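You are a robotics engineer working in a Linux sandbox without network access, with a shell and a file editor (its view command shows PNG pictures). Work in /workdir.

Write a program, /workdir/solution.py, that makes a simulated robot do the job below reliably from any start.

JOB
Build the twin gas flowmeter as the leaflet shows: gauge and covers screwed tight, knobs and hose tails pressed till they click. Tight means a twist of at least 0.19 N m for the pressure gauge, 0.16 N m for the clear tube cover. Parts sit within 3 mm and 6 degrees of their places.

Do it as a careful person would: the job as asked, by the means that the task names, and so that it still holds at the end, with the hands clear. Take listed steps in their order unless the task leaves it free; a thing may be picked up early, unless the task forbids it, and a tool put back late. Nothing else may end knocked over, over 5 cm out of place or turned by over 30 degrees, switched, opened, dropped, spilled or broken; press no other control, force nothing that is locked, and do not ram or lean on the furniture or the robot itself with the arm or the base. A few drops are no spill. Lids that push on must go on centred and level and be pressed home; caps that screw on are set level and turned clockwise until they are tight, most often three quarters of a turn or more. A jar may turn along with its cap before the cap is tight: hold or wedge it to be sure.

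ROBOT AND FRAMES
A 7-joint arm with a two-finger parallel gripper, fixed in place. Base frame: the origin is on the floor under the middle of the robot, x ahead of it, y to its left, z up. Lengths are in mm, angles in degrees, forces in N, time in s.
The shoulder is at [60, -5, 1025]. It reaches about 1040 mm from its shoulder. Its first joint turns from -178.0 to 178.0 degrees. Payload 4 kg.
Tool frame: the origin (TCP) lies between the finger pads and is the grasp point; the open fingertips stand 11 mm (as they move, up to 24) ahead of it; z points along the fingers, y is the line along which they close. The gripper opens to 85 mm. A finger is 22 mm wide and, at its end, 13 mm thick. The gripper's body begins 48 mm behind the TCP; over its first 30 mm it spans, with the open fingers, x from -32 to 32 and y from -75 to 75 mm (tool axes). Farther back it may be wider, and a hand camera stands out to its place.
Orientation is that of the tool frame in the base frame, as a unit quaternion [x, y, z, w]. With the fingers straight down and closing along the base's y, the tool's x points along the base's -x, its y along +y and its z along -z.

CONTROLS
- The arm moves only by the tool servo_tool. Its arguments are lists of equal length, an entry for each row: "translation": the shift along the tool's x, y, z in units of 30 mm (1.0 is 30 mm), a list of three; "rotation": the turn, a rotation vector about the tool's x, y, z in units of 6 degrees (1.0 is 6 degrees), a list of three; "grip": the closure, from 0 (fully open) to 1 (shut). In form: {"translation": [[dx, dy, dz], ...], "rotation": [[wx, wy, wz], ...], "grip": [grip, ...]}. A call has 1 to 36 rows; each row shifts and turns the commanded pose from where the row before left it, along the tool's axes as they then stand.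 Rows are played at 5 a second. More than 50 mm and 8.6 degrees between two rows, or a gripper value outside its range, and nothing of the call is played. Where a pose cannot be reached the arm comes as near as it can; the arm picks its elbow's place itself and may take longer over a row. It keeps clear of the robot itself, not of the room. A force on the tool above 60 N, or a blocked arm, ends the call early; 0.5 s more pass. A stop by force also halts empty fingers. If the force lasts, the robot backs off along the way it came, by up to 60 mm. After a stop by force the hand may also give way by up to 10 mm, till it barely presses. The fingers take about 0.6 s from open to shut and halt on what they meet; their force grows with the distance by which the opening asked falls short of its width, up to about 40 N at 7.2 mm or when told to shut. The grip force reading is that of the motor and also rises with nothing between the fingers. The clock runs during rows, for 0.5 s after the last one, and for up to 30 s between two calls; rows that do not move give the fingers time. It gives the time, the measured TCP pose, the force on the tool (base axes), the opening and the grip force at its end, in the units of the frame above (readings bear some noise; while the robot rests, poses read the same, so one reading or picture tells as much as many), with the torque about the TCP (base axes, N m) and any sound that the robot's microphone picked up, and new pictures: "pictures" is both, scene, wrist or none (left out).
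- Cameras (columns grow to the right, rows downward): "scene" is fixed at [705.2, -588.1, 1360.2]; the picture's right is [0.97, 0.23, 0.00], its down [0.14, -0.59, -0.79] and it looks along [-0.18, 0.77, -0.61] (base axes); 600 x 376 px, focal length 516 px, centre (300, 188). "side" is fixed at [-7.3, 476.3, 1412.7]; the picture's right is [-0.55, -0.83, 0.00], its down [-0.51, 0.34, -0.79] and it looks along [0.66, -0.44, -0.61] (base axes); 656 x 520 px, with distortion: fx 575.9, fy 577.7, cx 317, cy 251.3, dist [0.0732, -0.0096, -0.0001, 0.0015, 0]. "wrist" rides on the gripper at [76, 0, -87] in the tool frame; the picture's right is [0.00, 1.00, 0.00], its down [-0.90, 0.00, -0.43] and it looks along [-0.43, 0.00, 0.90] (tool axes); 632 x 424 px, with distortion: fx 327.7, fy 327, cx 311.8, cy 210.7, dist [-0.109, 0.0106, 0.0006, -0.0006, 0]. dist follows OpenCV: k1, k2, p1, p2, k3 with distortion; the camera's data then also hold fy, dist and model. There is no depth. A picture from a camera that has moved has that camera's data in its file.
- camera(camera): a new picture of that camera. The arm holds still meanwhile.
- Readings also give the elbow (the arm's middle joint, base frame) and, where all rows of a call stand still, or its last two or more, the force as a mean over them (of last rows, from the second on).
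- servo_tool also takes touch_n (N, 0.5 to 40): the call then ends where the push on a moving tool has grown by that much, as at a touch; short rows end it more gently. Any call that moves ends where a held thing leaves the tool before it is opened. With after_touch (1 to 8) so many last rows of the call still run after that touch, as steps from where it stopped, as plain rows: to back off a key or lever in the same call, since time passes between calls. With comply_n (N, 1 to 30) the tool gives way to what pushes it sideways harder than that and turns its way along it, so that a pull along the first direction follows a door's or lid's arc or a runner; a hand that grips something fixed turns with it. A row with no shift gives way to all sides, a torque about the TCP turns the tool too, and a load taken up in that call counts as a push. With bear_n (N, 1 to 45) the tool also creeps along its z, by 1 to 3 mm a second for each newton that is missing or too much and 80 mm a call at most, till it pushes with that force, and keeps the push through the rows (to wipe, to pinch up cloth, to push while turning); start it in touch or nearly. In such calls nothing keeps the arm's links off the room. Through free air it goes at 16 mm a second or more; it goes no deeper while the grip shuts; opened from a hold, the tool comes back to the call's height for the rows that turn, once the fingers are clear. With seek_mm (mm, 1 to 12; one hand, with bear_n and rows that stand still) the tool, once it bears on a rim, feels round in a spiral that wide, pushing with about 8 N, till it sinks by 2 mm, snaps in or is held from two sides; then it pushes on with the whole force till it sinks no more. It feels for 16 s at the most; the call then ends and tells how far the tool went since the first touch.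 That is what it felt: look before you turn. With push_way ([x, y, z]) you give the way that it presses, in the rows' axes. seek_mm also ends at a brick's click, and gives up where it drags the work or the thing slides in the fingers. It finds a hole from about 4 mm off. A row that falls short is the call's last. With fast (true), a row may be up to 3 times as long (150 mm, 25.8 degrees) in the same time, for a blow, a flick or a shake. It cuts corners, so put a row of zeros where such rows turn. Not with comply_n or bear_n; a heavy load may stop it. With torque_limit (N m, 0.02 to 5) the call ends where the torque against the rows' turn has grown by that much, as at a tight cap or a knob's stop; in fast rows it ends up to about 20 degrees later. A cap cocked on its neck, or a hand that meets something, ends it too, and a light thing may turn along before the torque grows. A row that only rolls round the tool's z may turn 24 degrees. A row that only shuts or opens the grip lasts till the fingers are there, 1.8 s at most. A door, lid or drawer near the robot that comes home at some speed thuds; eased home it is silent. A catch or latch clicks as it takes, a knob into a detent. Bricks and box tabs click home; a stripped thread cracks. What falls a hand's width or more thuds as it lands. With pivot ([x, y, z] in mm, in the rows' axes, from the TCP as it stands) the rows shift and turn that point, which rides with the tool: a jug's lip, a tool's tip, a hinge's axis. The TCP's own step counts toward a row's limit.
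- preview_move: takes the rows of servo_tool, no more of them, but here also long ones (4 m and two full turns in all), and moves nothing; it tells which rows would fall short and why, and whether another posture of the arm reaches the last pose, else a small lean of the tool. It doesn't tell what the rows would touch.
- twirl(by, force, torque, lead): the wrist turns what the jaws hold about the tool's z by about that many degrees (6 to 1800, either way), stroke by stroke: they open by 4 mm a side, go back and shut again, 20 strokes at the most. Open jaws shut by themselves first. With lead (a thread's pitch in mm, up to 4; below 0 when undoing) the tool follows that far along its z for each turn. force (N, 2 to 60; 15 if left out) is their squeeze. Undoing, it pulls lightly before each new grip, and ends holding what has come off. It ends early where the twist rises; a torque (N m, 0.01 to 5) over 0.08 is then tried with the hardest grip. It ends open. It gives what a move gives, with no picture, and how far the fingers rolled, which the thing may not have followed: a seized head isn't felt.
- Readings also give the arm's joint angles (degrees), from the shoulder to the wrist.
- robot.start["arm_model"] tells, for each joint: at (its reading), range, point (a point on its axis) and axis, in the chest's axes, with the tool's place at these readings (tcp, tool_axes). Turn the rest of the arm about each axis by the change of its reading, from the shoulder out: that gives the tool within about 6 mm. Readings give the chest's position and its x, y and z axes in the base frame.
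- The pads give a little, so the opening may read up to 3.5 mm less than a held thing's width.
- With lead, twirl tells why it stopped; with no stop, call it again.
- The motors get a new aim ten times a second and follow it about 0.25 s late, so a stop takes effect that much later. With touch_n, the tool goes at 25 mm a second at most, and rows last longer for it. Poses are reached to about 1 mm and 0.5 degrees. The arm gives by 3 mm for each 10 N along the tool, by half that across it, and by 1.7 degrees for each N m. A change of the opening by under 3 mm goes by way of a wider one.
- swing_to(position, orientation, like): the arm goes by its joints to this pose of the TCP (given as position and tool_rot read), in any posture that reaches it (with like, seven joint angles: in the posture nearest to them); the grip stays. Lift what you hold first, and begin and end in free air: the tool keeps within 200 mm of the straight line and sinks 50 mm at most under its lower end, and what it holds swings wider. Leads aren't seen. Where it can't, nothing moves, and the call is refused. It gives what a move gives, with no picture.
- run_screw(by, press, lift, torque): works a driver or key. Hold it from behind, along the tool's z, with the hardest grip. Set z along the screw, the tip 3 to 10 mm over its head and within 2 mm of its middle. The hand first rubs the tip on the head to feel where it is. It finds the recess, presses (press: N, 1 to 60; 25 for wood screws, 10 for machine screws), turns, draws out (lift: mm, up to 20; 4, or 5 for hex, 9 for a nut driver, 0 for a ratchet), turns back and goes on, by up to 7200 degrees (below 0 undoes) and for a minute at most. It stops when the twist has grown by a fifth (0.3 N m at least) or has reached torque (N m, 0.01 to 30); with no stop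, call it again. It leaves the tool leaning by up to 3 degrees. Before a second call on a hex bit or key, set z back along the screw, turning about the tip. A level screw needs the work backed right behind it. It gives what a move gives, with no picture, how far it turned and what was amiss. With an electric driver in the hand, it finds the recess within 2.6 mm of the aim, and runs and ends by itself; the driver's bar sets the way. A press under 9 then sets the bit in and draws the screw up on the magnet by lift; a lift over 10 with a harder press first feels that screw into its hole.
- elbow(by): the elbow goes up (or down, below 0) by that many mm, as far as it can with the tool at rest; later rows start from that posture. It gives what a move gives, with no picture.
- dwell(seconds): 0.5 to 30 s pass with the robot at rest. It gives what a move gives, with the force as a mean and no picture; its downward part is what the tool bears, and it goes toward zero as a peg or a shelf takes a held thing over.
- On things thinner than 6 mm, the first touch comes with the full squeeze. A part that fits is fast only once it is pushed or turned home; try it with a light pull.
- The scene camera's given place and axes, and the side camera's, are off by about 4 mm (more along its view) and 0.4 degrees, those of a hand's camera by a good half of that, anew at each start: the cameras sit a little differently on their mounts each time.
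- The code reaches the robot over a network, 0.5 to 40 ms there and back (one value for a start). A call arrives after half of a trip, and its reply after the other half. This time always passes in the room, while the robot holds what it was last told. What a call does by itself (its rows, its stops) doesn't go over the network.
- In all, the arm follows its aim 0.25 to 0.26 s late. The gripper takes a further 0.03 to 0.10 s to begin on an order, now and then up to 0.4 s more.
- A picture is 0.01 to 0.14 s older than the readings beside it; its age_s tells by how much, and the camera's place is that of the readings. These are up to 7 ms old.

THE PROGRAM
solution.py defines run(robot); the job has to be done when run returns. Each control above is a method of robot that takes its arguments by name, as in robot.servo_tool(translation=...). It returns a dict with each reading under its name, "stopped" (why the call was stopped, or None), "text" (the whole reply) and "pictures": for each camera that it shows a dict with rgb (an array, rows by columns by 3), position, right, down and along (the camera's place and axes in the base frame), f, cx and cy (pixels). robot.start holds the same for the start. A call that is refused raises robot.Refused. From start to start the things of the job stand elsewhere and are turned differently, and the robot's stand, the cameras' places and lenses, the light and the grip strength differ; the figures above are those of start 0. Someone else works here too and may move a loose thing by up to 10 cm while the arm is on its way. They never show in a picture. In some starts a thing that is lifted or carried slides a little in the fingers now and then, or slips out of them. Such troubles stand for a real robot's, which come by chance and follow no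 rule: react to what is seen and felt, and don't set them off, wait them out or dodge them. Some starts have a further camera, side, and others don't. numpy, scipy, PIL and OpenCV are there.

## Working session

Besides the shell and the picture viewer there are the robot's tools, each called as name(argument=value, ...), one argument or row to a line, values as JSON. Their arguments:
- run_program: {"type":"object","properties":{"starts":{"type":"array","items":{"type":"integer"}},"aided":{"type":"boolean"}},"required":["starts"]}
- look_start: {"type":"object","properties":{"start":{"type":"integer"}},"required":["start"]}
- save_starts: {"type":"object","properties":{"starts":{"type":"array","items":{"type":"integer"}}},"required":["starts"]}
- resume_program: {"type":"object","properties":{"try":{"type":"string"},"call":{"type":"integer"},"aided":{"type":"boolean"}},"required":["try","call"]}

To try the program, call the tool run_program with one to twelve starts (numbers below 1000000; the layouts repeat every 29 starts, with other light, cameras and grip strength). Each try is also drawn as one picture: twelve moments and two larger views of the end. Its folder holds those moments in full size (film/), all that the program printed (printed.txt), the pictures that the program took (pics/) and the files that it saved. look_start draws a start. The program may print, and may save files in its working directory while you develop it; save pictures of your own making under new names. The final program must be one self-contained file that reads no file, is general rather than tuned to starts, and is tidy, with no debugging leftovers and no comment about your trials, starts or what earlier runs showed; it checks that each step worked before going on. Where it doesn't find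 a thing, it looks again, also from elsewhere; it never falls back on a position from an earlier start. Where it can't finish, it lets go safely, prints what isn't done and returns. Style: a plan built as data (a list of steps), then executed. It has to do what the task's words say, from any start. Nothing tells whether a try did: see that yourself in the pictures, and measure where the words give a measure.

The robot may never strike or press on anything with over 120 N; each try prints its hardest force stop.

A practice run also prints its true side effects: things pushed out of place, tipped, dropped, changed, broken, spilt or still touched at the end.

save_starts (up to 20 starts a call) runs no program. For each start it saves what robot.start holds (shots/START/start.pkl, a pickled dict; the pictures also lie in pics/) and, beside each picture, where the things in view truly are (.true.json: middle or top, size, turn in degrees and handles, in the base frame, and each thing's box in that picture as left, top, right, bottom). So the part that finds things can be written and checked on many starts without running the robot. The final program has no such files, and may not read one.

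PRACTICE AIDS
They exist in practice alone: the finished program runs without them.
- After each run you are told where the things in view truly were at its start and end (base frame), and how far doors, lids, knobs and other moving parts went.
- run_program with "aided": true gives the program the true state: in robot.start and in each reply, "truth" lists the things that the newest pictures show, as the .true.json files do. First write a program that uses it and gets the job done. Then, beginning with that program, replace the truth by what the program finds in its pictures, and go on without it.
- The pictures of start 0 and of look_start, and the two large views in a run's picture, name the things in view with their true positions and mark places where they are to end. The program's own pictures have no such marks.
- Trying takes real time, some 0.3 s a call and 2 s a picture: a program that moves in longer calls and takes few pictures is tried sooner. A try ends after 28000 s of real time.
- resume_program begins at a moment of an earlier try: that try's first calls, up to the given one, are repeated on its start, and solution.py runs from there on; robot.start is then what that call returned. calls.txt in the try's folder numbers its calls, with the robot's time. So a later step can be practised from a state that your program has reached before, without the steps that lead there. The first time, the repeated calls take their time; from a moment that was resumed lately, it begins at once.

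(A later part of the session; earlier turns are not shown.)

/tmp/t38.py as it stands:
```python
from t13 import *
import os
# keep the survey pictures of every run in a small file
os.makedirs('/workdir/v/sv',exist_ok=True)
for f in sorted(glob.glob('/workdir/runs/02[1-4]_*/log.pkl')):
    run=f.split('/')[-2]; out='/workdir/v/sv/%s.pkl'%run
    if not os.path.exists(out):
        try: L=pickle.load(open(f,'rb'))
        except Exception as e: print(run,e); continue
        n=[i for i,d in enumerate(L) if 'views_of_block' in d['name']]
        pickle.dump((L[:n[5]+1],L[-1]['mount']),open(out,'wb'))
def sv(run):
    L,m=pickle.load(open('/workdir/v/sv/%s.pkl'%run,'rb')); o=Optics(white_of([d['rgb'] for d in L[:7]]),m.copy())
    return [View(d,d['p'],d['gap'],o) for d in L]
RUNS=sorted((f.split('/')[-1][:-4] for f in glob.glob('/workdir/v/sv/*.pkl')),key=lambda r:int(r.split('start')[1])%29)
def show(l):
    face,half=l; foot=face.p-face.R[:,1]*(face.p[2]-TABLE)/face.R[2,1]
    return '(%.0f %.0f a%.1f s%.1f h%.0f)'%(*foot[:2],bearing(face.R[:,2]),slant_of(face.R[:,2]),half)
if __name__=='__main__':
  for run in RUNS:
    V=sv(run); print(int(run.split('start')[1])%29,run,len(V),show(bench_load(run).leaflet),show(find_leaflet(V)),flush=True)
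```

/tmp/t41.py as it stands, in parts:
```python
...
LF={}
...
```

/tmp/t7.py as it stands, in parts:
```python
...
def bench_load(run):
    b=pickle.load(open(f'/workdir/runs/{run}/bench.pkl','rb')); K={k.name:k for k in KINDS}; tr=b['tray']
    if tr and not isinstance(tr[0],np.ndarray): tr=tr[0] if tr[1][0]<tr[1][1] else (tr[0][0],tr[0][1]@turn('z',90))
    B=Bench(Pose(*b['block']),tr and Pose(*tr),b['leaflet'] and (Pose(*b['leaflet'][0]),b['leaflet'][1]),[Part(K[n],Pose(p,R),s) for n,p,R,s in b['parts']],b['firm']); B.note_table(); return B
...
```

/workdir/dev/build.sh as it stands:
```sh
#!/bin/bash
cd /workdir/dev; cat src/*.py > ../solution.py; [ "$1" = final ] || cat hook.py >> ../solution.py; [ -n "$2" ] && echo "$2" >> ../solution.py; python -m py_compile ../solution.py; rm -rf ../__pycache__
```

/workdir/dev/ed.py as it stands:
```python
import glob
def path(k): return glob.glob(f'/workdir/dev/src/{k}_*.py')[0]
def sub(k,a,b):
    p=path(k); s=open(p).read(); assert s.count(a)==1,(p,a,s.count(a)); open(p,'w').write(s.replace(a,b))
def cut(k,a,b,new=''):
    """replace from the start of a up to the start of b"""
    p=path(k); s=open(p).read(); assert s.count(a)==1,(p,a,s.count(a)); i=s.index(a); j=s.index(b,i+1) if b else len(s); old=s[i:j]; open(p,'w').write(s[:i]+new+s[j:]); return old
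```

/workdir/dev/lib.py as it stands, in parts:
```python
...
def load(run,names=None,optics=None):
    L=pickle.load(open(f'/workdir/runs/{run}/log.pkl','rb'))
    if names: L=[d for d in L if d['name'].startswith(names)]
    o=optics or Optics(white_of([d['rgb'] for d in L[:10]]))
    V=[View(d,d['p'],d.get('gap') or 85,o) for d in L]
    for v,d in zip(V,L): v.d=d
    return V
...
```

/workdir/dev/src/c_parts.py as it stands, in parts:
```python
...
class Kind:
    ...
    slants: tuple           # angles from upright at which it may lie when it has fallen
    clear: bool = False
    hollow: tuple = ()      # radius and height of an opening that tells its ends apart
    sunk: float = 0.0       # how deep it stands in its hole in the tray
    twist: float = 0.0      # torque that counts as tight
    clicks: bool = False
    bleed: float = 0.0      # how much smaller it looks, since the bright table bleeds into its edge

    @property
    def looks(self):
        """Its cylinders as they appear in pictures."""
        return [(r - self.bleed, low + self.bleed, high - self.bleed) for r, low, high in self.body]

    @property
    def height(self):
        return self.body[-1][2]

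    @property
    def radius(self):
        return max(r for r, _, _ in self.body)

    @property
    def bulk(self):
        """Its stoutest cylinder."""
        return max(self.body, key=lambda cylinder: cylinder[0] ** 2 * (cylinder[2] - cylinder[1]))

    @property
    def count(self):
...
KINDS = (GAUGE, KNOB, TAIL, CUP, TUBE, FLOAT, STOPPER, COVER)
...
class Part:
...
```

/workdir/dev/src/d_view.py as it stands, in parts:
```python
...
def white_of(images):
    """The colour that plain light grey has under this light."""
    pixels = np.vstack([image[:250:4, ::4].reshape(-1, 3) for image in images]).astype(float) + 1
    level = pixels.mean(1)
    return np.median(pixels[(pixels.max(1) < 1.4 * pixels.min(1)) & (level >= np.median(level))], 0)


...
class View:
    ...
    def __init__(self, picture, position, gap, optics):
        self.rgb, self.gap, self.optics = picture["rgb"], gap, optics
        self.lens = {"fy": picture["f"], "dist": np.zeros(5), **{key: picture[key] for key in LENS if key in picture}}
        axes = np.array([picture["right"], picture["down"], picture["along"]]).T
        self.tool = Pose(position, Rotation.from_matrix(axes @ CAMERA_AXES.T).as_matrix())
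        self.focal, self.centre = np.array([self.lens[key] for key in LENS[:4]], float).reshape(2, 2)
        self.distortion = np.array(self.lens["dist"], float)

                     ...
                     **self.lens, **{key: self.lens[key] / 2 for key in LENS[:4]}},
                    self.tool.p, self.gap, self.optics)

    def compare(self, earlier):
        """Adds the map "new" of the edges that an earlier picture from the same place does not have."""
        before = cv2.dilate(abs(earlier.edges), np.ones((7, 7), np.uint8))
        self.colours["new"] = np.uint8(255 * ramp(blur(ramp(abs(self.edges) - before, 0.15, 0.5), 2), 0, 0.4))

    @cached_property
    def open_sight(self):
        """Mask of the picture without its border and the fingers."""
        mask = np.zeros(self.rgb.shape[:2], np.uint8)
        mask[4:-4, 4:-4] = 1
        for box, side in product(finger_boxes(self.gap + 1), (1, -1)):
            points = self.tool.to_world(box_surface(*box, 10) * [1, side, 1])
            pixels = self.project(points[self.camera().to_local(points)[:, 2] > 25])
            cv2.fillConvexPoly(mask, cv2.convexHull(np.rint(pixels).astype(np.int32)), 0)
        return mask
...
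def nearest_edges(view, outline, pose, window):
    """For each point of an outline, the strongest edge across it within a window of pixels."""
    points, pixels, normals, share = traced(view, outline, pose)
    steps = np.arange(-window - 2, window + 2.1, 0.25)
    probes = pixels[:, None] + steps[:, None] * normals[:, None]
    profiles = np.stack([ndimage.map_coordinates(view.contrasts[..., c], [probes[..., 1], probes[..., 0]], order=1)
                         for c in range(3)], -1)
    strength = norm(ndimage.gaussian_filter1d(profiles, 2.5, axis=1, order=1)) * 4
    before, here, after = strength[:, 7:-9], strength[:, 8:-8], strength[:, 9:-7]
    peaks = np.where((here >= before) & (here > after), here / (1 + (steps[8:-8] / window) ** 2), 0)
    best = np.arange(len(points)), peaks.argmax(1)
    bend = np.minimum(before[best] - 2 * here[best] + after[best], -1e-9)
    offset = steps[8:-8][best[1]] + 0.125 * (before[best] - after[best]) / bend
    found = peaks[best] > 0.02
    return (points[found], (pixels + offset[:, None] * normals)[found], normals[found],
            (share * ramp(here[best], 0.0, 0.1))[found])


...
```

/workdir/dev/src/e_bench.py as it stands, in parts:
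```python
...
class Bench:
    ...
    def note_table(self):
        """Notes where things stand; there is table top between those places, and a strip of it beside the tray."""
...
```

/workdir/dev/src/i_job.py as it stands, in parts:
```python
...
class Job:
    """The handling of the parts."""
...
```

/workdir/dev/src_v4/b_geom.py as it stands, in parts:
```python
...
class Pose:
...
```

run_program(
  starts=[210,215,216,217,218,219,220,221,222,223,224,225],
  aided=true,
)

```text
start 210: the program ran to its end; ended at 1945 s after 1005 calls; force stops 0; side effects: none; picture: runs/026_start210/film.png
truly, at the start (base frame, mm): gas block middle [827.0, 148.0, 768.0], turned 16.0 degrees; rubber seal cup middle [631.0, 390.0, 769.0], turned -57.0 degrees; scale tube middle [551.0, 484.0, 784.0], turned -45.0 degrees; red float middle [429.0, 542.0, 749.0], turned 126.0 degrees; white tube stopper middle [525.0, 592.0, 750.0], turned -48.0 degrees; rubber seal cup middle [509.0, 260.0, 769.0], turned -79.0 degrees; scale tube middle [597.0, 439.0, 784.0], turned -45.0 degrees; red float middle [610.0, 270.0, 749.0], turned 103.0 degrees; white tube stopper middle [373.0, 260.0, 750.0], turned 66.0 degrees; pressure gauge middle [442.0, 329.0, 776.0], turned -45.0 degrees; clear tube cover middle [420.0, 436.0, 811.0], turned 17.0 degrees; green valve knob middle [479.0, 540.0, 769.0], turned -58.0 degrees; brass hose tail middle [444.0, 198.0, 760.0], turned 73.0 degrees; clear tube cover middle [514.0, 394.0, 811.0], turned 178.0 degrees; green valve knob middle [564.0, 345.0, 769.0], turned 64.0 degrees; brass hose tail middle [340.0, 477.0, 760.0], turned -140.0 degrees
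truly, at the end (base frame, mm): gas block middle [827.0, 148.0, 768.0], turned 16.0 degrees; rubber seal cup middle [882.0, 178.0, 788.0], turned -123.0 degrees; scale tube middle [763.0, 144.0, 823.0], turned -75.0 degrees; red float middle [883.0, 178.0, 812.0], turned 4.0 degrees; white tube stopper middle [883.0, 179.0, 865.0], turned -177.0 degrees; rubber seal cup middle [763.0, 144.0, 788.0], turned -45.0 degrees; scale tube middle [882.0, 179.0, 823.0], turned -141.0 degrees; red float middle [763.0, 144.0, 812.0], turned 124.0 degrees; white tube stopper middle [763.0, 144.0, 865.0], turned 143.0 degrees; pressure gauge middle [823.0, 161.0, 803.0], turned -100.0 degrees; clear tube cover middle [763.0, 143.0, 831.0], turned -30.0 degrees; green valve knob middle [859.0, 124.0, 794.0], turned -87.0 degrees; brass hose tail middle [768.0, 98.0, 802.0], turned -37.0 degrees; clear tube cover middle [882.0, 178.0, 831.0], turned 108.0 degrees; green valve knob middle [811.0, 111.0, 794.0], turned 15.0 degrees; brass hose tail middle [903.0, 137.0, 802.0], turned -140.0 degrees
The flowmeter is built.

start 215: the program ran to its end; ended at 1556 s after 814 calls; force stops 0; side effects: none; picture: runs/026_start215/film.png
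truly, at the start (base frame, mm): gas block middle [736.0, -71.0, 768.0], turned -68.0 degrees; rubber seal cup middle [492.0, 83.0, 769.0], turned 92.0 degrees; scale tube middle [559.0, 303.0, 784.0], turned -42.0 degrees; red float middle [545.0, 15.0, 749.0], turned -72.0 degrees; white tube stopper middle [814.0, 118.0, 750.0], turned -80.0 degrees; rubber seal cup middle [561.0, 74.0, 769.0], turned -34.0 degrees; scale tube middle [606.0, 260.0, 784.0], turned -42.0 degrees; red float middle [540.0, 446.0, 749.0], turned -50.0 degrees; white tube stopper middle [781.0, 225.0, 750.0], turned -144.0 degrees; pressure gauge middle [456.0, 143.0, 776.0], turned -42.0 degrees; clear tube cover middle [488.0, 282.0, 811.0], turned 61.0 degrees; green valve knob middle [382.0, 251.0, 769.0], turned -48.0 degrees; brass hose tail middle [827.0, 199.0, 760.0], turned 137.0 degrees; clear tube cover middle [578.0, 192.0, 811.0], turned -123.0 degrees; green valve knob middle [521.0, 131.0, 769.0], turned -101.0 degrees; brass hose tail middle [510.0, -7.0, 760.0], turned -139.0 degrees
truly, at the end (base frame, mm): gas block middle [736.0, -71.0, 768.0], turned -69.0 degrees; rubber seal cup middle [771.0, -124.0, 788.0], turned -20.0 degrees; scale tube middle [771.0, -124.0, 823.0], turned -84.0 degrees; red float middle [771.0, -124.0, 812.0], turned 9.0 degrees; white tube stopper middle [771.0, -124.0, 865.0], turned -100.0 degrees; rubber seal cup middle [726.0, -9.0, 788.0], turned -44.0 degrees; scale tube middle [726.0, -9.0, 823.0], turned -69.0 degrees; red float middle [726.0, -10.0, 812.0], turned -92.0 degrees; white tube stopper middle [726.0, -9.0, 865.0], turned -169.0 degrees; pressure gauge middle [749.0, -66.0, 803.0], turned -168.0 degrees; clear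 tube cover middle [771.0, -124.0, 831.0], turned 66.0 degrees; green valve knob middle [716.0, -106.0, 794.0], turned -91.0 degrees; brass hose tail middle [681.0, -17.0, 802.0], turned 72.0 degrees; clear tube cover middle [726.0, -8.0, 831.0], turned -138.0 degrees; green valve knob middle [697.0, -59.0, 794.0], turned 179.0 degrees; brass hose tail middle [732.0, -148.0, 802.0], turned 119.0 degrees
The flowmeter is built.

start 216: the program ran to its end; ended at 1567 s after 817 calls; force stops 0; side effects: none; picture: runs/026_start216/film.png
truly, at the start (base frame, mm): gas block middle [782.0, 125.0, 768.0], turned -40.0 degrees; rubber seal cup middle [510.0, 390.0, 769.0], turned 6.0 degrees; scale tube middle [551.0, 413.0, 784.0], turned -45.0 degrees; red float middle [558.0, 134.0, 749.0], turned -84.0 degrees; white tube stopper middle [460.0, 150.0, 750.0], turned -62.0 degrees; rubber seal cup middle [522.0, 226.0, 769.0], turned -109.0 degrees; scale tube middle [597.0, 368.0, 784.0], turned -45.0 degrees; red float middle [585.0, 43.0, 749.0], turned 177.0 degrees; white tube stopper middle [315.0, 362.0, 750.0], turned -11.0 degrees; pressure gauge middle [442.0, 258.0, 776.0], turned -45.0 degrees; clear tube cover middle [501.0, 459.0, 811.0], turned -45.0 degrees; green valve knob middle [460.0, 424.0, 769.0], turned 158.0 degrees; brass hose tail middle [629.0, 419.0, 760.0], turned 49.0 degrees; clear tube cover middle [596.0, 281.0, 811.0], turned -166.0 degrees; green valve knob middle [515.0, 283.0, 769.0], turned -118.0 degrees; brass hose tail middle [648.0, 92.0, 760.0], turned 0.0 degrees
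truly, at the end (base frame, mm): gas block middle [782.0, 125.0, 768.0], turned -40.0 degrees; rubber seal cup middle [743.0, 175.0, 788.0], turned -49.0 degrees; scale tube middle [742.0, 175.0, 823.0], turned -130.0 degrees; red float middle [742.0, 174.0, 812.0], turned -16.0 degrees; white tube stopper middle [839.0, 95.0, 865.0], turned 62.0 degrees; rubber seal cup middle [839.0, 95.0, 788.0], turned -99.0 degrees; scale tube middle [839.0, 95.0, 823.0], turned -28.0 degrees; red float middle [838.0, 95.0, 812.0], turned -112.0 degrees; white tube stopper middle [743.0, 175.0, 865.0], turned 50.0 degrees; pressure gauge middle [791.0, 135.0, 803.0], turned -135.0 degrees; clear tube cover middle [838.0, 96.0, 831.0], turned -66.0 degrees; green valve knob middle [781.0, 85.0, 794.0], turned 165.0 degrees; brass hose tail middle [708.0, 146.0, 802.0], turned 28.0 degrees; clear tube cover middle [743.0, 175.0, 831.0], turned -172.0 degrees; green valve knob middle [743.0, 117.0, 794.0], turned -125.0 degrees; brass hose tail middle [816.0, 56.0, 802.0], turned 41.0 degrees
The flowmeter is built.

start 217: the program ran to its end; ended at 1489 s after 776 calls; force stops 0; side effects: none; picture: runs/026_start217/film.png
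truly, at the start (base frame, mm): gas block middle [701.0, 30.0, 768.0], turned 57.0 degrees; rubber seal cup middle [459.0, 350.0, 769.0], turned -31.0 degrees; scale tube middle [551.0, 342.0, 784.0], turned -45.0 degrees; red float middle [539.0, 420.0, 749.0], turned -36.0 degrees; white tube stopper middle [448.0, 410.0, 750.0], turned -91.0 degrees; rubber seal cup middle [411.0, 304.0, 769.0], turned -86.0 degrees; scale tube middle [597.0, 297.0, 784.0], turned -45.0 degrees; red float middle [446.0, 108.0, 749.0], turned 8.0 degrees; white tube stopper middle [402.0, 431.0, 750.0], turned 100.0 degrees; pressure gauge middle [442.0, 187.0, 776.0], turned -45.0 degrees; clear tube cover middle [501.0, 388.0, 811.0], turned -45.0 degrees; green valve knob middle [462.0, 279.0, 769.0], turned -142.0 degrees; brass hose tail middle [635.0, 477.0, 760.0], turned 65.0 degrees; clear tube cover middle [601.0, 215.0, 811.0], turned -3.0 degrees; green valve knob middle [641.0, 260.0, 769.0], turned 149.0 degrees; brass hose tail middle [723.0, 240.0, 760.0], turned -141.0 degrees
truly, at the end (base frame, mm): gas block middle [701.0, 30.0, 768.0], turned 57.0 degrees; rubber seal cup middle [724.0, 89.0, 788.0], turned -84.0 degrees; scale tube middle [656.0, -15.0, 823.0], turned -51.0 degrees; red float middle [724.0, 88.0, 812.0], turned -70.0 degrees; white tube stopper middle [724.0, 89.0, 865.0], turned 140.0 degrees; rubber seal cup middle [656.0, -15.0, 788.0], turned -129.0 degrees; scale tube middle [724.0, 89.0, 823.0], turned -67.0 degrees; red float middle [656.0, -16.0, 812.0], turned 163.0 degrees; white tube stopper middle [656.0, -15.0, 865.0], turned 2.0 degrees; pressure gauge middle [690.0, 38.0, 803.0], turned -59.0 degrees; clear tube cover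 middle [724.0, 90.0, 831.0], turned -72.0 degrees; green valve knob middle [714.0, -8.0, 794.0], turned 153.0 degrees; brass hose tail middle [690.0, -46.0, 802.0], turned 117.0 degrees; clear tube cover middle [656.0, -14.0, 831.0], turned -23.0 degrees; green valve knob middle [741.0, 34.0, 794.0], turned 93.0 degrees; brass hose tail middle [766.0, 72.0, 802.0], turned -155.0 degrees
The flowmeter is built.

start 218: the program ran to its end; ended at 1536 s after 794 calls; force stops 0; side effects: none; picture: runs/026_start218/film.png
truly, at the start (base frame, mm): gas block middle [698.0, 126.0, 768.0], turned 113.0 degrees; rubber seal cup middle [541.0, 439.0, 769.0], turned -136.0 degrees; scale tube middle [547.0, 483.0, 784.0], turned -46.0 degrees; red float middle [591.0, 255.0, 749.0], turned 144.0 degrees; white tube stopper middle [677.0, 355.0, 750.0], turned 105.0 degrees; rubber seal cup middle [492.0, 236.0, 769.0], turned -36.0 degrees; scale tube middle [592.0, 437.0, 784.0], turned -46.0 degrees; red float middle [492.0, 608.0, 749.0], turned 91.0 degrees; white tube stopper middle [327.0, 311.0, 750.0], turned 61.0 degrees; pressure gauge middle [436.0, 329.0, 776.0], turned -46.0 degrees; clear tube cover middle [458.0, 403.0, 811.0], turned 166.0 degrees; green valve knob middle [369.0, 371.0, 769.0], turned 94.0 degrees; brass hose tail middle [300.0, 437.0, 760.0], turned -11.0 degrees; clear tube cover middle [647.0, 401.0, 811.0], turned -64.0 degrees; green valve knob middle [578.0, 350.0, 769.0], turned 43.0 degrees; brass hose tail middle [585.0, 621.0, 760.0], turned 22.0 degrees
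truly, at the end (base frame, mm): gas block middle [698.0, 126.0, 768.0], turned 113.0 degrees; rubber seal cup middle [661.0, 178.0, 788.0], turned -161.0 degrees; scale tube middle [661.0, 179.0, 823.0], turned -74.0 degrees; red float middle [710.0, 63.0, 812.0], turned 57.0 degrees; white tube stopper middle [661.0, 178.0, 865.0], turned -18.0 degrees; rubber seal cup middle [710.0, 63.0, 788.0], turned -61.0 degrees; scale tube middle [710.0, 63.0, 823.0], turned -34.0 degrees; red float middle [661.0, 178.0, 812.0], turned 41.0 degrees; white tube stopper middle [709.0, 63.0, 865.0], turned 17.0 degrees; pressure gauge middle [686.0, 121.0, 803.0], turned -70.0 degrees; clear tube cover middle [710.0, 64.0, 831.0], turned 134.0 degrees; green valve knob middle [737.0, 115.0, 794.0], turned 123.0 degrees; brass hose tail middle [754.0, 73.0, 802.0], turned -111.0 degrees; clear tube cover middle [662.0, 178.0, 831.0], turned -89.0 degrees; green valve knob middle [718.0, 161.0, 794.0], turned 24.0 degrees; brass hose tail middle [700.0, 203.0, 802.0], turned 30.0 degrees
The flowmeter is built.

start 219: the program ran to its end; ended at 2137 s after 1082 calls; force stops 0; side effects: none; picture: runs/026_start219/film.png
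truly, at the start (base frame, mm): gas block middle [828.0, -28.0, 768.0], turned 118.0 degrees; rubber seal cup middle [401.0, 208.0, 769.0], turned -43.0 degrees; scale tube middle [549.0, 335.0, 784.0], turned -43.0 degrees; red float middle [354.0, 388.0, 749.0], turned 148.0 degrees; white tube stopper middle [445.0, 463.0, 750.0], turned 97.0 degrees; rubber seal cup middle [435.0, 250.0, 769.0], turned 59.0 degrees; scale tube middle [596.0, 292.0, 784.0], turned -43.0 degrees; red float middle [582.0, 364.0, 749.0], turned 1.0 degrees; white tube stopper middle [455.0, 49.0, 750.0], turned -46.0 degrees; pressure gauge middle [446.0, 176.0, 776.0], turned -43.0 degrees; clear tube cover middle [469.0, 359.0, 811.0], turned -128.0 degrees; green valve knob middle [384.0, 266.0, 769.0], turned -87.0 degrees; brass hose tail middle [559.0, 420.0, 760.0], turned 35.0 degrees; clear tube cover middle [509.0, 229.0, 811.0], turned -50.0 degrees; green valve knob middle [585.0, 150.0, 769.0], turned 149.0 degrees; brass hose tail middle [571.0, 50.0, 760.0], turned -38.0 degrees
truly, at the end (base frame, mm): gas block middle [828.0, -28.0, 768.0], turned 118.0 degrees; rubber seal cup middle [845.0, -89.0, 788.0], turned 9.0 degrees; scale tube middle [844.0, -89.0, 823.0], turned -141.0 degrees; red float middle [844.0, -90.0, 812.0], turned 165.0 degrees; white tube stopper middle [845.0, -89.0, 865.0], turned 100.0 degrees; rubber seal cup middle [787.0, 21.0, 788.0], turned 119.0 degrees; scale tube middle [787.0, 22.0, 823.0], turned -54.0 degrees; red float middle [788.0, 22.0, 812.0], turned -28.0 degrees; white tube stopper middle [787.0, 21.0, 865.0], turned -153.0 degrees; pressure gauge middle [816.0, -34.0, 803.0], turned -139.0 degrees; clear tube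 cover middle [787.0, 21.0, 831.0], turned 153.0 degrees; green valve knob middle [868.0, -35.0, 794.0], turned -54.0 degrees; brass hose tail middle [823.0, 49.0, 802.0], turned -46.0 degrees; clear tube cover middle [845.0, -89.0, 831.0], turned -134.0 degrees; green valve knob middle [844.0, 9.0, 794.0], turned 95.0 degrees; brass hose tail middle [889.0, -75.0, 802.0], turned 10.0 degrees
screw the left tube cover tight: the tube cover slipped out of the fingers
The flowmeter is built.

start 220: the program ran to its end; ended at 1427 s after 758 calls; force stops 0; side effects: none; picture: runs/026_start220/film.png
truly, at the start (base frame, mm): gas block middle [719.0, 77.0, 768.0], turned -178.0 degrees; rubber seal cup middle [409.0, 390.0, 769.0], turned 75.0 degrees; scale tube middle [445.0, 481.0, 784.0], turned -45.0 degrees; red float middle [354.0, 243.0, 749.0], turned 139.0 degrees; white tube stopper middle [602.0, 342.0, 750.0], turned 130.0 degrees; rubber seal cup middle [415.0, 545.0, 769.0], turned 43.0 degrees; scale tube middle [490.0, 436.0, 784.0], turned -45.0 degrees; red float middle [585.0, 251.0, 749.0], turned 176.0 degrees; white tube stopper middle [657.0, 270.0, 750.0], turned 155.0 degrees; pressure gauge middle [335.0, 326.0, 776.0], turned -45.0 degrees; clear tube cover middle [378.0, 504.0, 811.0], turned 126.0 degrees; green valve knob middle [361.0, 436.0, 769.0], turned -18.0 degrees; brass hose tail middle [168.0, 321.0, 760.0], turned 151.0 degrees; clear tube cover middle [490.0, 371.0, 811.0], turned -39.0 degrees; green valve knob middle [317.0, 400.0, 769.0], turned -138.0 degrees; brass hose tail middle [427.0, 128.0, 760.0], turned -28.0 degrees
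truly, at the end (base frame, mm): gas block middle [719.0, 77.0, 768.0], turned -178.0 degrees; rubber seal cup middle [657.0, 62.0, 788.0], turned 61.0 degrees; scale tube middle [657.0, 61.0, 823.0], turned -61.0 degrees; red float middle [657.0, 62.0, 812.0], turned 122.0 degrees; white tube stopper middle [657.0, 61.0, 865.0], turned 104.0 degrees; rubber seal cup middle [781.0, 66.0, 788.0], turned -159.0 degrees; scale tube middle [781.0, 66.0, 823.0], turned 5.0 degrees; red float middle [781.0, 66.0, 812.0], turned -139.0 degrees; white tube stopper middle [782.0, 66.0, 865.0], turned 121.0 degrees; pressure gauge middle [720.0, 64.0, 803.0], turned -83.0 degrees; clear tube cover middle [658.0, 62.0, 831.0], turned 79.0 degrees; green valve knob middle [743.0, 110.0, 794.0], turned -55.0 degrees; brass hose tail middle [788.0, 111.0, 802.0], turned -17.0 degrees; clear tube cover middle [782.0, 66.0, 831.0], turned -113.0 degrees; green valve knob middle [693.0, 108.0, 794.0], turned 174.0 degrees; brass hose tail middle [648.0, 106.0, 802.0], turned -37.0 degrees
The flowmeter is built.

start 221: the program ran to its end; ended at 1684 s after 899 calls; force stops 0; side effects: none; picture: runs/026_start221/film.png
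truly, at the start (base frame, mm): gas block middle [746.0, 115.0, 768.0], turned 8.0 degrees; rubber seal cup middle [612.0, 365.0, 769.0], turned -37.0 degrees; scale tube middle [622.0, 413.0, 784.0], turned -45.0 degrees; red float middle [390.0, 289.0, 749.0], turned 166.0 degrees; white tube stopper middle [475.0, 447.0, 750.0], turned 150.0 degrees; rubber seal cup middle [626.0, 260.0, 769.0], turned 95.0 degrees; scale tube middle [667.0, 368.0, 784.0], turned -45.0 degrees; red float middle [409.0, 273.0, 749.0], turned -49.0 degrees; white tube stopper middle [378.0, 248.0, 750.0], turned 31.0 degrees; pressure gauge middle [513.0, 258.0, 776.0], turned -45.0 degrees; clear tube cover middle [560.0, 327.0, 811.0], turned 26.0 degrees; green valve knob middle [588.0, 195.0, 769.0], turned 173.0 degrees; brass hose tail middle [635.0, 514.0, 760.0], turned -174.0 degrees; clear tube cover middle [713.0, 318.0, 811.0], turned -45.0 degrees; green valve knob middle [640.0, 335.0, 769.0], turned 63.0 degrees; brass hose tail middle [517.0, 498.0, 760.0], turned -66.0 degrees
truly, at the end (base frame, mm): gas block middle [746.0, 115.0, 768.0], turned 8.0 degrees; rubber seal cup middle [805.0, 137.0, 788.0], turned -104.0 degrees; scale tube middle [683.0, 118.0, 823.0], turned -70.0 degrees; red float middle [805.0, 137.0, 812.0], turned 67.0 degrees; white tube stopper middle [805.0, 137.0, 865.0], turned 39.0 degrees; rubber seal cup middle [683.0, 119.0, 788.0], turned 80.0 degrees; scale tube middle [805.0, 137.0, 823.0], turned -36.0 degrees; red float middle [683.0, 119.0, 812.0], turned -170.0 degrees; white tube stopper middle [683.0, 119.0, 865.0], turned 3.0 degrees; pressure gauge middle [744.0, 128.0, 803.0], turned -58.0 degrees; clear tube cover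 middle [683.0, 119.0, 831.0], turned 9.0 degrees; green valve knob middle [726.0, 80.0, 794.0], turned -170.0 degrees; brass hose tail middle [820.0, 94.0, 802.0], turned 149.0 degrees; clear tube cover middle [806.0, 137.0, 831.0], turned -57.0 degrees; green valve knob middle [775.0, 87.0, 794.0], turned -130.0 degrees; brass hose tail middle [681.0, 74.0, 802.0], turned -105.0 degrees
drop the right float into its tube: the fingers did not close on the float
The flowmeter is built.

start 222: the program ran to its end; ended at 1433 s after 785 calls; force stops 0; side effects: none; picture: runs/026_start222/film.png
truly, at the start (base frame, mm): gas block middle [730.0, 42.0, 768.0], turned -119.0 degrees; rubber seal cup middle [539.0, 141.0, 769.0], turned -92.0 degrees; scale tube middle [587.0, 378.0, 784.0], turned -45.0 degrees; red float middle [747.0, 317.0, 749.0], turned -97.0 degrees; white tube stopper middle [325.0, 283.0, 750.0], turned 171.0 degrees; rubber seal cup middle [682.0, 307.0, 769.0], turned -102.0 degrees; scale tube middle [632.0, 332.0, 784.0], turned -45.0 degrees; red float middle [759.0, 284.0, 749.0], turned 37.0 degrees; white tube stopper middle [388.0, 196.0, 750.0], turned -26.0 degrees; pressure gauge middle [477.0, 223.0, 776.0], turned -45.0 degrees; clear tube cover middle [469.0, 320.0, 811.0], turned -9.0 degrees; green valve knob middle [447.0, 257.0, 769.0], turned 122.0 degrees; brass hose tail middle [567.0, 56.0, 760.0], turned -173.0 degrees; clear tube cover middle [546.0, 431.0, 811.0], turned 72.0 degrees; green valve knob middle [632.0, 257.0, 769.0], turned -11.0 degrees; brass hose tail middle [318.0, 238.0, 760.0], turned 43.0 degrees
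truly, at the end (base frame, mm): gas block middle [730.0, 42.0, 768.0], turned -119.0 degrees; rubber seal cup middle [712.0, -19.0, 788.0], turned -110.0 degrees; scale tube middle [712.0, -19.0, 823.0], turned -38.0 degrees; red float middle [711.0, -19.0, 812.0], turned -83.0 degrees; white tube stopper middle [772.0, 90.0, 865.0], turned 27.0 degrees; rubber seal cup middle [772.0, 90.0, 788.0], turned -106.0 degrees; scale tube middle [772.0, 89.0, 823.0], turned -68.0 degrees; red float middle [771.0, 90.0, 812.0], turned 66.0 degrees; white tube stopper middle [712.0, -19.0, 865.0], turned -58.0 degrees; pressure gauge middle [742.0, 36.0, 803.0], turned -3.0 degrees; clear tube cover middle [712.0, -18.0, 831.0], turned -43.0 degrees; green valve knob middle [691.0, 36.0, 794.0], turned 21.0 degrees; brass hose tail middle [669.0, -4.0, 802.0], turned -179.0 degrees; clear tube cover middle [772.0, 90.0, 831.0], turned 57.0 degrees; green valve knob middle [715.0, 80.0, 794.0], turned -63.0 degrees; brass hose tail middle [737.0, 119.0, 802.0], turned 131.0 degrees
press the left valve knob till it clicks: the valve knob is no longer where it was
The flowmeter is built.

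start 223: the program did not end by itself; ended at 181 s after 109 calls; force stops 0; side effects: none; picture: runs/026_start223/film.png
truly, at the start (base frame, mm): gas block middle [670.0, 121.0, 768.0], turned -176.0 degrees; rubber seal cup middle [278.0, 340.0, 769.0], turned -63.0 degrees; scale tube middle [481.0, 413.0, 784.0], turned -45.0 degrees; red float middle [527.0, 202.0, 749.0], turned -129.0 degrees; white tube stopper middle [489.0, 511.0, 750.0], turned 46.0 degrees; rubber seal cup middle [506.0, 290.0, 769.0], turned 60.0 degrees; scale tube middle [526.0, 368.0, 784.0], turned -45.0 degrees; red float middle [327.0, 476.0, 749.0], turned -109.0 degrees; white tube stopper middle [403.0, 537.0, 750.0], turned -141.0 degrees; pressure gauge middle [371.0, 258.0, 776.0], turned -45.0 degrees; clear tube cover middle [569.0, 318.0, 811.0], turned 89.0 degrees; green valve knob middle [315.0, 365.0, 769.0], turned 31.0 degrees; brass hose tail middle [376.0, 114.0, 760.0], turned -132.0 degrees; clear tube cover middle [414.0, 216.0, 811.0], turned -57.0 degrees; green valve knob middle [399.0, 400.0, 769.0], turned 22.0 degrees; brass hose tail middle [508.0, 7.0, 760.0], turned 68.0 degrees
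truly, at the end (base frame, mm): gas block middle [670.0, 121.0, 768.0], turned -176.0 degrees; rubber seal cup middle [278.0, 340.0, 769.0], turned -63.0 degrees; scale tube middle [481.0, 413.0, 784.0], turned -45.0 degrees; red float middle [527.0, 202.0, 749.0], turned -129.0 degrees; white tube stopper middle [489.0, 511.0, 750.0], turned 46.0 degrees; rubber seal cup middle [506.0, 290.0, 769.0], turned 60.0 degrees; scale tube middle [526.0, 368.0, 784.0], turned -45.0 degrees; red float middle [327.0, 476.0, 749.0], turned -109.0 degrees; white tube stopper middle [384.0, 626.0, 750.0], turned -139.0 degrees; pressure gauge middle [371.0, 258.0, 776.0], turned -45.0 degrees; clear tube cover middle [569.0, 318.0, 811.0], turned 89.0 degrees; green valve knob middle [315.0, 365.0, 769.0], turned 31.0 degrees; brass hose tail middle [376.0, 114.0, 760.0], turned -132.0 degrees; clear tube cover middle [414.0, 216.0, 811.0], turned -57.0 degrees; green valve knob middle [399.0, 400.0, 769.0], turned 22.0 degrees; brass hose tail middle [508.0, 7.0, 760.0], turned 68.0 degrees

start 224: the program ran to its end; ended at 1510 s after 816 calls; force stops 0; side effects: none; picture: runs/026_start224/film.png
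truly, at the start (base frame, mm): gas block middle [714.0, -4.0, 768.0], turned 156.0 degrees; rubber seal cup middle [413.0, 290.0, 770.0], turned 75.0 degrees; scale tube middle [495.0, 390.0, 784.0], turned -44.0 degrees; red float middle [567.0, 392.0, 749.0], turned 166.0 degrees; white tube stopper middle [291.0, 347.0, 750.0], turned 79.0 degrees; rubber seal cup middle [484.0, 233.0, 769.0], turned 138.0 degrees; scale tube middle [541.0, 346.0, 784.0], turned -44.0 degrees; red float middle [518.0, 54.0, 749.0], turned 16.0 degrees; white tube stopper middle [729.0, 243.0, 750.0], turned 145.0 degrees; pressure gauge middle [389.0, 232.0, 776.0], turned -44.0 degrees; clear tube cover middle [433.0, 416.0, 811.0], turned 134.0 degrees; green valve knob middle [412.0, 369.0, 769.0], turned 177.0 degrees; brass hose tail middle [294.0, 207.0, 760.0], turned 177.0 degrees; clear tube cover middle [585.0, 318.0, 811.0], turned 37.0 degrees; green valve knob middle [533.0, 283.0, 769.0], turned -126.0 degrees; brass hose tail middle [639.0, 236.0, 760.0], turned 20.0 degrees
truly, at the end (base frame, mm): gas block middle [714.0, -4.0, 768.0], turned 156.0 degrees; rubber seal cup middle [651.0, 8.0, 788.0], turned 36.0 degrees; scale tube middle [651.0, 8.0, 823.0], turned -54.0 degrees; red float middle [766.0, -41.0, 812.0], turned 9.0 degrees; white tube stopper middle [651.0, 8.0, 865.0], turned -52.0 degrees; rubber seal cup middle [765.0, -42.0, 788.0], turned 164.0 degrees; scale tube middle [765.0, -41.0, 823.0], turned -38.0 degrees; red float middle [651.0, 9.0, 812.0], turned 12.0 degrees; white tube stopper middle [766.0, -42.0, 865.0], turned 122.0 degrees; pressure gauge middle [709.0, -17.0, 803.0], turned -75.0 degrees; clear tube cover middle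 [652.0, 8.0, 831.0], turned 91.0 degrees; green valve knob middle [704.0, 35.0, 794.0], turned 44.0 degrees; brass hose tail middle [662.0, 53.0, 802.0], turned 140.0 degrees; clear tube cover middle [765.0, -41.0, 831.0], turned 8.0 degrees; green valve knob middle [749.0, 15.0, 794.0], turned -159.0 degrees; brass hose tail middle [791.0, -3.0, 802.0], turned -2.0 degrees
seat the right seal cup: the seal cup slipped out of the fingers
The flowmeter is built.

start 225: the program ran to its end; ended at 1437 s after 798 calls; force stops 0; side effects: none; picture: runs/026_start225/film.png
truly, at the start (base frame, mm): gas block middle [709.0, -30.0, 768.0], turned -5.0 degrees; rubber seal cup middle [481.0, 241.0, 769.0], turned 173.0 degrees; scale tube middle [516.0, 378.0, 784.0], turned -45.0 degrees; red float middle [587.0, 198.0, 749.0], turned 31.0 degrees; white tube stopper middle [368.0, 419.0, 750.0], turned -98.0 degrees; rubber seal cup middle [409.0, 319.0, 769.0], turned 72.0 degrees; scale tube middle [561.0, 332.0, 784.0], turned -45.0 degrees; red float middle [317.0, 185.0, 749.0], turned 85.0 degrees; white tube stopper middle [287.0, 216.0, 750.0], turned 140.0 degrees; pressure gauge middle [407.0, 223.0, 776.0], turned -45.0 degrees; clear tube cover middle [429.0, 397.0, 811.0], turned 151.0 degrees; green valve knob middle [348.0, 332.0, 769.0], turned 138.0 degrees; brass hose tail middle [271.0, 339.0, 760.0], turned -150.0 degrees; clear tube cover middle [576.0, 267.0, 811.0], turned -115.0 degrees; green valve knob middle [496.0, 187.0, 769.0], turned -46.0 degrees; brass hose tail middle [659.0, 183.0, 760.0], turned 148.0 degrees
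truly, at the end (base frame, mm): gas block middle [709.0, -30.0, 768.0], turned -5.0 degrees; rubber seal cup middle [771.0, -22.0, 788.0], turned -144.0 degrees; scale tube middle [647.0, -11.0, 823.0], turned -85.0 degrees; red float middle [771.0, -21.0, 812.0], turned -60.0 degrees; white tube stopper middle [771.0, -22.0, 865.0], turned -63.0 degrees; rubber seal cup middle [648.0, -11.0, 788.0], turned 18.0 degrees; scale tube middle [771.0, -22.0, 823.0], turned -125.0 degrees; red float middle [647.0, -11.0, 812.0], turned 44.0 degrees; white tube stopper middle [648.0, -11.0, 865.0], turned 96.0 degrees; pressure gauge middle [710.0, -16.0, 803.0], turned -75.0 degrees; clear tube cover middle [648.0, -11.0, 831.0], turned 109.0 degrees; green valve knob middle [681.0, -59.0, 794.0], turned 83.0 degrees; brass hose tail middle [636.0, -55.0, 802.0], turned 146.0 degrees; clear tube cover middle [772.0, -22.0, 831.0], turned -141.0 degrees; green valve knob middle [731.0, -63.0, 794.0], turned -80.0 degrees; brass hose tail middle [776.0, -67.0, 802.0], turned 125.0 degrees
The flowmeter is built.
```

```bash
cd /workdir/dev; ls -la ../runs/026_start223; cat ../runs/026_start223/printed.txt; tail -8 ../runs/026_start223/calls.txt; ./lg 026_start223 '' 200 | tail -22; ls -la --time-style=full-iso ../runs/026_start22[2-5]/{log.txt,bench.pkl,solution.py}; free -m; dmesg 2>/dev/null | tail -5
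```

```text
total 1592
drwxr-xr-x   4 agent agent    4096 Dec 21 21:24 .
drwxr-xr-x 118 agent agent    4096 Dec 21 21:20 ..
-rw-r--r--   1 agent agent    2151 Jan  1  1970 calls.txt
drwxr-xr-x   2 agent agent    4096 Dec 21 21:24 film
-rw-r--r--   1 agent agent 1504096 Jan  1  1970 film.png
-rw-r--r--   1 agent agent    2009 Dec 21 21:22 log.txt
drwxr-xr-x   2 agent agent    4096 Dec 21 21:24 pics
-rw-r--r--   1 agent agent       0 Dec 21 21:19 printed.txt
-rw-r--r--   1 agent agent   97428 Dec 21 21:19 solution.py
102 166.0 s camera
103 168.2 s servo_tool
104 168.2 s camera
105 170.3 s servo_tool
106 170.3 s camera
107 179.9 s servo_tool
108 180.8 s servo_tool
109 181.4 s camera
 7 #5 . swing tcp [611.8 -109.6 1070.3] az84 F [0.6, -0.6, -0.2] Tz -0.03 gap 85.1 q [-3 -12 95 101] 
 30 #25 calibrate mount [1.4 0.81 -4.21 -0.11 0.15 0.27] err [0.49 0.2]
 52 #40 . elbow tcp [653.8 134.6 918.8] az-29 F [0.1, 1.2, -0.3] Tz -0.02 gap 85.1 q [11 -1 60 -41] 
 57 #44 . elbow tcp [670.3 168.6 892.6] az-88 F [-0.5, 0.1, -0.3] Tz 0.0 gap 85.1 q [22 0 85 -106] 
 58 #46 views_of_block => .
 58 #46 calibrate mount [2.16 0.71 -4.69 -0.16 0.12 0.29] err [0.32 0.38] (1s)
 58 #46 search cover False True => [] (3s)
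 58 #46 search tube False True => [] (3s)
 77 #52 study <tail [376. 114. 760.] s0 err[-0.1 -0.3 0.5] t0> => [<tail [377. 113. 760.] s0 err[0.5 -0.8 0.5] t0> 0.51] m0.51 (1s)
 77 #52 search tail False True => [] (3s)
 77 #52 search gauge False True => [] (1s)
 91 #59 study <stopper [403. 537. 750.] s0 err[-85.7 26.1 -0.1] t0> => [<stopper [408. 526. 750.] s0 err[-80.9 15.1 -0.1] t0> 0.04] m0.04 (1s)
 104 #65 . elbow tcp [412.7 498.6 861.1] az10 F [-0.8, 0.6, 0.0] Tz 0.0 gap 85.1 q [21 70 31 -128] 
 105 #67 study <stopper [489. 511. 750.] s0 err[-0.1 0. -0.1] t0> => [<stopper [489. 511. 750.] s0 err[-0.1 0.4 -0.1] t0> 0.57] m0.57 (1s)
 105 #67 search stopper False False => . (3s)
 105 #67 search cup False True => [] (1s)
 105 #67 search knob False True => []
 105 #67 search float False True => [] (1s)
 122 #70 . elbow tcp [383. 506.6 847.8] az57 F [-0.6, -0.2, -0.3] Tz 0.06 gap 85.1 q [-14 16 37 -12] 
 127 #75 study <stopper [403. 537. 750.] s0 err[-85.7 26.1 -0.1] t0> => [<stopper [413. 529. 750.] s0 err[-75.6 18. -0.1] t0> 0.0] m0.00 (1s)
 127 #75 search stopper True False => . (7s)
 138 #80 . swing tcp [752.8 -252.5 1070.2] az-20 F [0.2, -0.7, -0.1] Tz 0.03 gap 85.1 q [-1 1 58 0] 
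-rw-r--r-- 1 agent agent  4111 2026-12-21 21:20:49.636776598 +0000 ../runs/026_start222/bench.pkl
-rw-r--r-- 1 agent agent 61610 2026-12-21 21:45:08.730247399 +0000 ../runs/026_start222/log.txt
-rw-r--r-- 1 agent agent 97428 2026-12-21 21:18:50.587880203 +0000 ../runs/026_start222/solution.py
-rw-r--r-- 1 agent agent  2009 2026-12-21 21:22:41.006307924 +0000 ../runs/026_start223/log.txt
-rw-r--r-- 1 agent agent 97428 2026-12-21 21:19:42.997963222 +0000 ../runs/026_start223/solution.py
-rw-r--r-- 1 agent agent  4111 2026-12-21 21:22:24.409144673 +0000 ../runs/026_start224/bench.pkl
-rw-r--r-- 1 agent agent 66100 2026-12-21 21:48:20.658238780 +0000 ../runs/026_start224/log.txt
-rw-r--r-- 1 agent agent 97428 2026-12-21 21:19:36.314426808 +0000 ../runs/026_start224/solution.py
-rw-r--r-- 1 agent agent  4111 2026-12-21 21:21:03.165034145 +0000 ../runs/026_start225/bench.pkl
-rw-r--r-- 1 agent agent 68011 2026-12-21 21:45:56.688274326 +0000 ../runs/026_start225/log.txt
-rw-r--r-- 1 agent agent 97428 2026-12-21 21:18:50.200236315 +0000 ../runs/026_start225/solution.py
               total        used        free      shared  buff/cache   available
Mem:            3987         363        3542          13         323        3623
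Swap:              0           0           0
```

```bash
cd /workdir/dev; grep -n 'tones\|contrasts' src/*.py; python - <<'E'
from ed import *
cut('d','''    @cached_property
    def tones(self):''','''    @cached_property
    def edges(self):''','''    @property
    def tones(self):
        """Brightness, redness and blueness on a log scale; plain light grey is about 0 in each."""
        logs = np.float32(np.log(np.arange(256)[:, None, None] / self.optics.white + 0.08))
        return cv2.transform(cv2.LUT(self.rgb, logs), np.array([[1 / 3, 1 / 3, 1 / 3], [1, -1, 0], [0, -1, 1]]))

    @property
    def contrasts(self):
        """The tones, weighted so that a change of colour counts for more than a shadow."""
        return cv2.transform(self.tones, np.diag([1.0, 3.0, 3.0]))

''')
sub('d','''    profiles = np.stack([ndimage.map_coordinates(view.contrasts[..., c], [probes[..., 1], probes[..., 0]], order=1)
                         for c in range(3)], -1)
''','''    profiles = np.stack([ndimage.map_coordinates(layer, [probes[..., 1], probes[..., 0]], order=1)
                         for layer in cv2.split(view.contrasts)], -1)
''')
sub('d','''        self.rgb, self.gap, self.optics = picture["rgb"], gap, optics''','''        self.rgb, self.gap, self.optics = np.ascontiguousarray(picture["rgb"], np.uint8), gap, optics''')
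E
cat > /tmp/t48.py <<'E'
from t38 import *
v=sv('024_start214')[3]; print(v.rgb.dtype)
r,g,b=np.moveaxis(np.log(v.rgb/v.optics.white+0.08),-1,0); old=np.dstack([(r+g+b)/3,r-g,b-g]).astype(np.float32)
print(abs(old-v.tones).max(),v.tones.dtype,abs(old*[1,3,3]-v.contrasts).max()); t=time.time(); [v.contrasts for _ in range(100)]; print((time.time()-t)*10,'ms')
E
python /tmp/t48.py; sed -i 's/for k in (STOPPER,COVER)/for k in (STOPPER,)/' /tmp/t47.py; python /tmp/t47.py
```

```text
src/d_view.py:91:    def tones(self):
src/d_view.py:97:    def contrasts(self):
src/d_view.py:98:        """The tones, weighted so that a change of colour counts for more than a shadow."""
src/d_view.py:99:        return self.tones * np.float32([1, 3, 3])
src/d_view.py:105:                       for image in (blur(self.contrasts, 0.8), blur(self.contrasts, 3)))
src/d_view.py:113:        level, red, blue = cv2.split(blur(self.tones, 0.8))
src/d_view.py:270:    profiles = np.stack([ndimage.map_coordinates(view.contrasts[..., c], [probes[..., 1], probes[..., 0]], order=1)
src/e_bench.py:124:        inside, outside = (view.pick(view.tones[..., 0], view.project(part.pose.to_world(circle(r, z * UP)[0])))
src/e_bench.py:154:    low, high = (np.mean([view.pick(view.tones[..., 1], view.project(circle(2, seat + z * UP)[0])) for view in views])
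uint8
2.3841858e-07 float32 6.258487701416016e-07
2.290356159210205 ms
import now 83 peak 85 MB 0.7s
load now 99 peak 100 MB 0.7s
block now 158 peak 187 MB 2.3s
leaflet now 173 peak 213 MB 4.0s
adjust now 196 peak 218 MB 5.2s
tray now 217 peak 218 MB 6.1s
leaflet now 217 peak 254 MB 8.7s
pressure gauge now 219 peak 254 MB 10.7s
valve knob now 219 peak 254 MB 11.5s
hose tail now 220 peak 254 MB 15.0s
seal cup now 220 peak 254 MB 16.2s
scale tube now 220 peak 254 MB 20.2s
float now 224 peak 254 MB 21.5s
stopper now 224 peak 254 MB 23.7s
tube cover now 224 peak 254 MB 27.3s
stopper now 225 peak 254 MB 59.6s
```

```bash
cd /workdir/dev; cat > /tmp/mkres.py <<'E'
from t41 import *
run,n=sys.argv[1],int(sys.argv[2])
L=pickle.load(open(f'/workdir/runs/{run}/log.pkl','rb')); d=[x for x in L if x['n']<=n][-1]; b=bench_load(run); lf=LF[int(run.split('start')[1])%29]
P=lambda p:'Pose(np.array(%s),np.array(%s))'%(p.p.tolist(),p.R.tolist())
print('''
_i0=Job.__init__
def _i1(s,r):
    _i0(s,r); b=s.bench; K={k.name:k for k in KINDS}
    s.arm.optics.white=np.array(%s); s.arm.optics.mount=np.array(%s)
    b.block,b.tray,b.leaflet=%s,%s,(%s,213.)
    b.parts=[%s]; b.note_table(); b.firm+=[np.array(x) for x in %s]
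Job.__init__=_i1'''%(white_of([x['rgb'] for x in L[:7]]).tolist(),d['mount'].tolist(),P(Pose(*d['block'])),P(b.tray),P(lf[0]),','.join('Part(K[%r],%s,%d)'%(nm,P(Pose(p,R)),sd) for nm,p,R,sd in d['parts']),[x.tolist() for x in b.firm[:15]]))
E
python /tmp/mkres.py 024_start210 606 > /tmp/res.py; ./build.sh dev "$(cat /tmp/res.py)"; sed -n '600,610p' ../runs/024_start210/calls.txt
```

```text
600 1179.8 s camera
601 1181.2 s servo_tool
602 1186.9 s servo_tool
603 1188.1 s elbow
604 1188.8 s servo_tool
605 1190.8 s servo_tool
606 1190.8 s camera
607 1192.0 s servo_tool
608 1194.9 s servo_tool
609 1196.1 s servo_tool
610 1197.0 s servo_tool
```

resume_program(
  try="024_start210",
  call=606,
  aided=true,
)

```text
start 210: the program ran to its end; ended at 2580 s after 643 calls; force stops 1, the hardest at 70 N; side effects: fm tail0 on the floor; picture: runs/027_start210/film.png
truly, at the start (base frame, mm): gas block middle [827.0, 148.0, 768.0], turned 16.0 degrees; rubber seal cup middle [631.0, 390.0, 769.0], turned -57.0 degrees; scale tube middle [551.0, 484.0, 784.0], turned -45.0 degrees; red float middle [429.0, 542.0, 749.0], turned 126.0 degrees; white tube stopper middle [525.0, 592.0, 750.0], turned -48.0 degrees; rubber seal cup middle [509.0, 260.0, 769.0], turned -79.0 degrees; scale tube middle [597.0, 439.0, 784.0], turned -45.0 degrees; red float middle [610.0, 270.0, 749.0], turned 103.0 degrees; white tube stopper middle [373.0, 260.0, 750.0], turned 66.0 degrees; pressure gauge middle [442.0, 329.0, 776.0], turned -45.0 degrees; clear tube cover middle [420.0, 436.0, 811.0], turned 17.0 degrees; green valve knob middle [479.0, 540.0, 769.0], turned -58.0 degrees; brass hose tail middle [444.0, 198.0, 760.0], turned 73.0 degrees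; clear tube cover middle [514.0, 394.0, 811.0], turned 178.0 degrees; green valve knob middle [564.0, 345.0, 769.0], turned 64.0 degrees; brass hose tail middle [340.0, 477.0, 760.0], turned -140.0 degrees
truly, at the end (base frame, mm): gas block middle [827.0, 148.0, 768.0], turned 16.0 degrees; rubber seal cup middle [624.0, 362.0, 769.0], turned -63.0 degrees; scale tube middle [763.0, 143.0, 819.0], turned -78.0 degrees; red float middle [460.0, 573.0, 745.0], turned -13.0 degrees; white tube stopper middle [885.0, 178.0, 861.0], turned -174.0 degrees; rubber seal cup middle [509.0, 260.0, 769.0], turned -79.0 degrees; scale tube middle [885.0, 178.0, 819.0], turned -142.0 degrees; red float middle [763.0, 143.0, 808.0], turned 126.0 degrees; white tube stopper middle [764.0, 143.0, 861.0], turned 132.0 degrees; pressure gauge middle [823.0, 161.0, 803.0], turned -89.0 degrees; clear tube cover middle [443.0, 710.0, 759.0], turned 71.0 degrees; green valve knob middle [480.0, 540.0, 769.0], turned -58.0 degrees; brass hose tail middle [588.0, -147.0, 7.0], turned -103.0 degrees; clear tube cover middle [529.0, 333.0, 778.0], turned -165.0 degrees; green valve knob middle [565.0, 346.0, 769.0], turned 64.0 degrees; brass hose tail middle [295.0, 450.0, 747.0], turned 131.0 degrees
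screw the left tube cover tight: the tube cover is no longer where it was
screw the left tube cover tight: the fingers met something beside the tube cover
screw the left tube cover tight: the fingers met something beside the tube cover
screw the left tube cover tight: not in sight: stopper
screw the left tube cover tight: the fingers met something beside the tube cover
screw the left tube cover tight: the fingers met something beside the tube cover
screw the left tube cover tight: the fingers met something beside the tube cover
Not done: screw the left tube cover tight; screw the right tube cover tight
```

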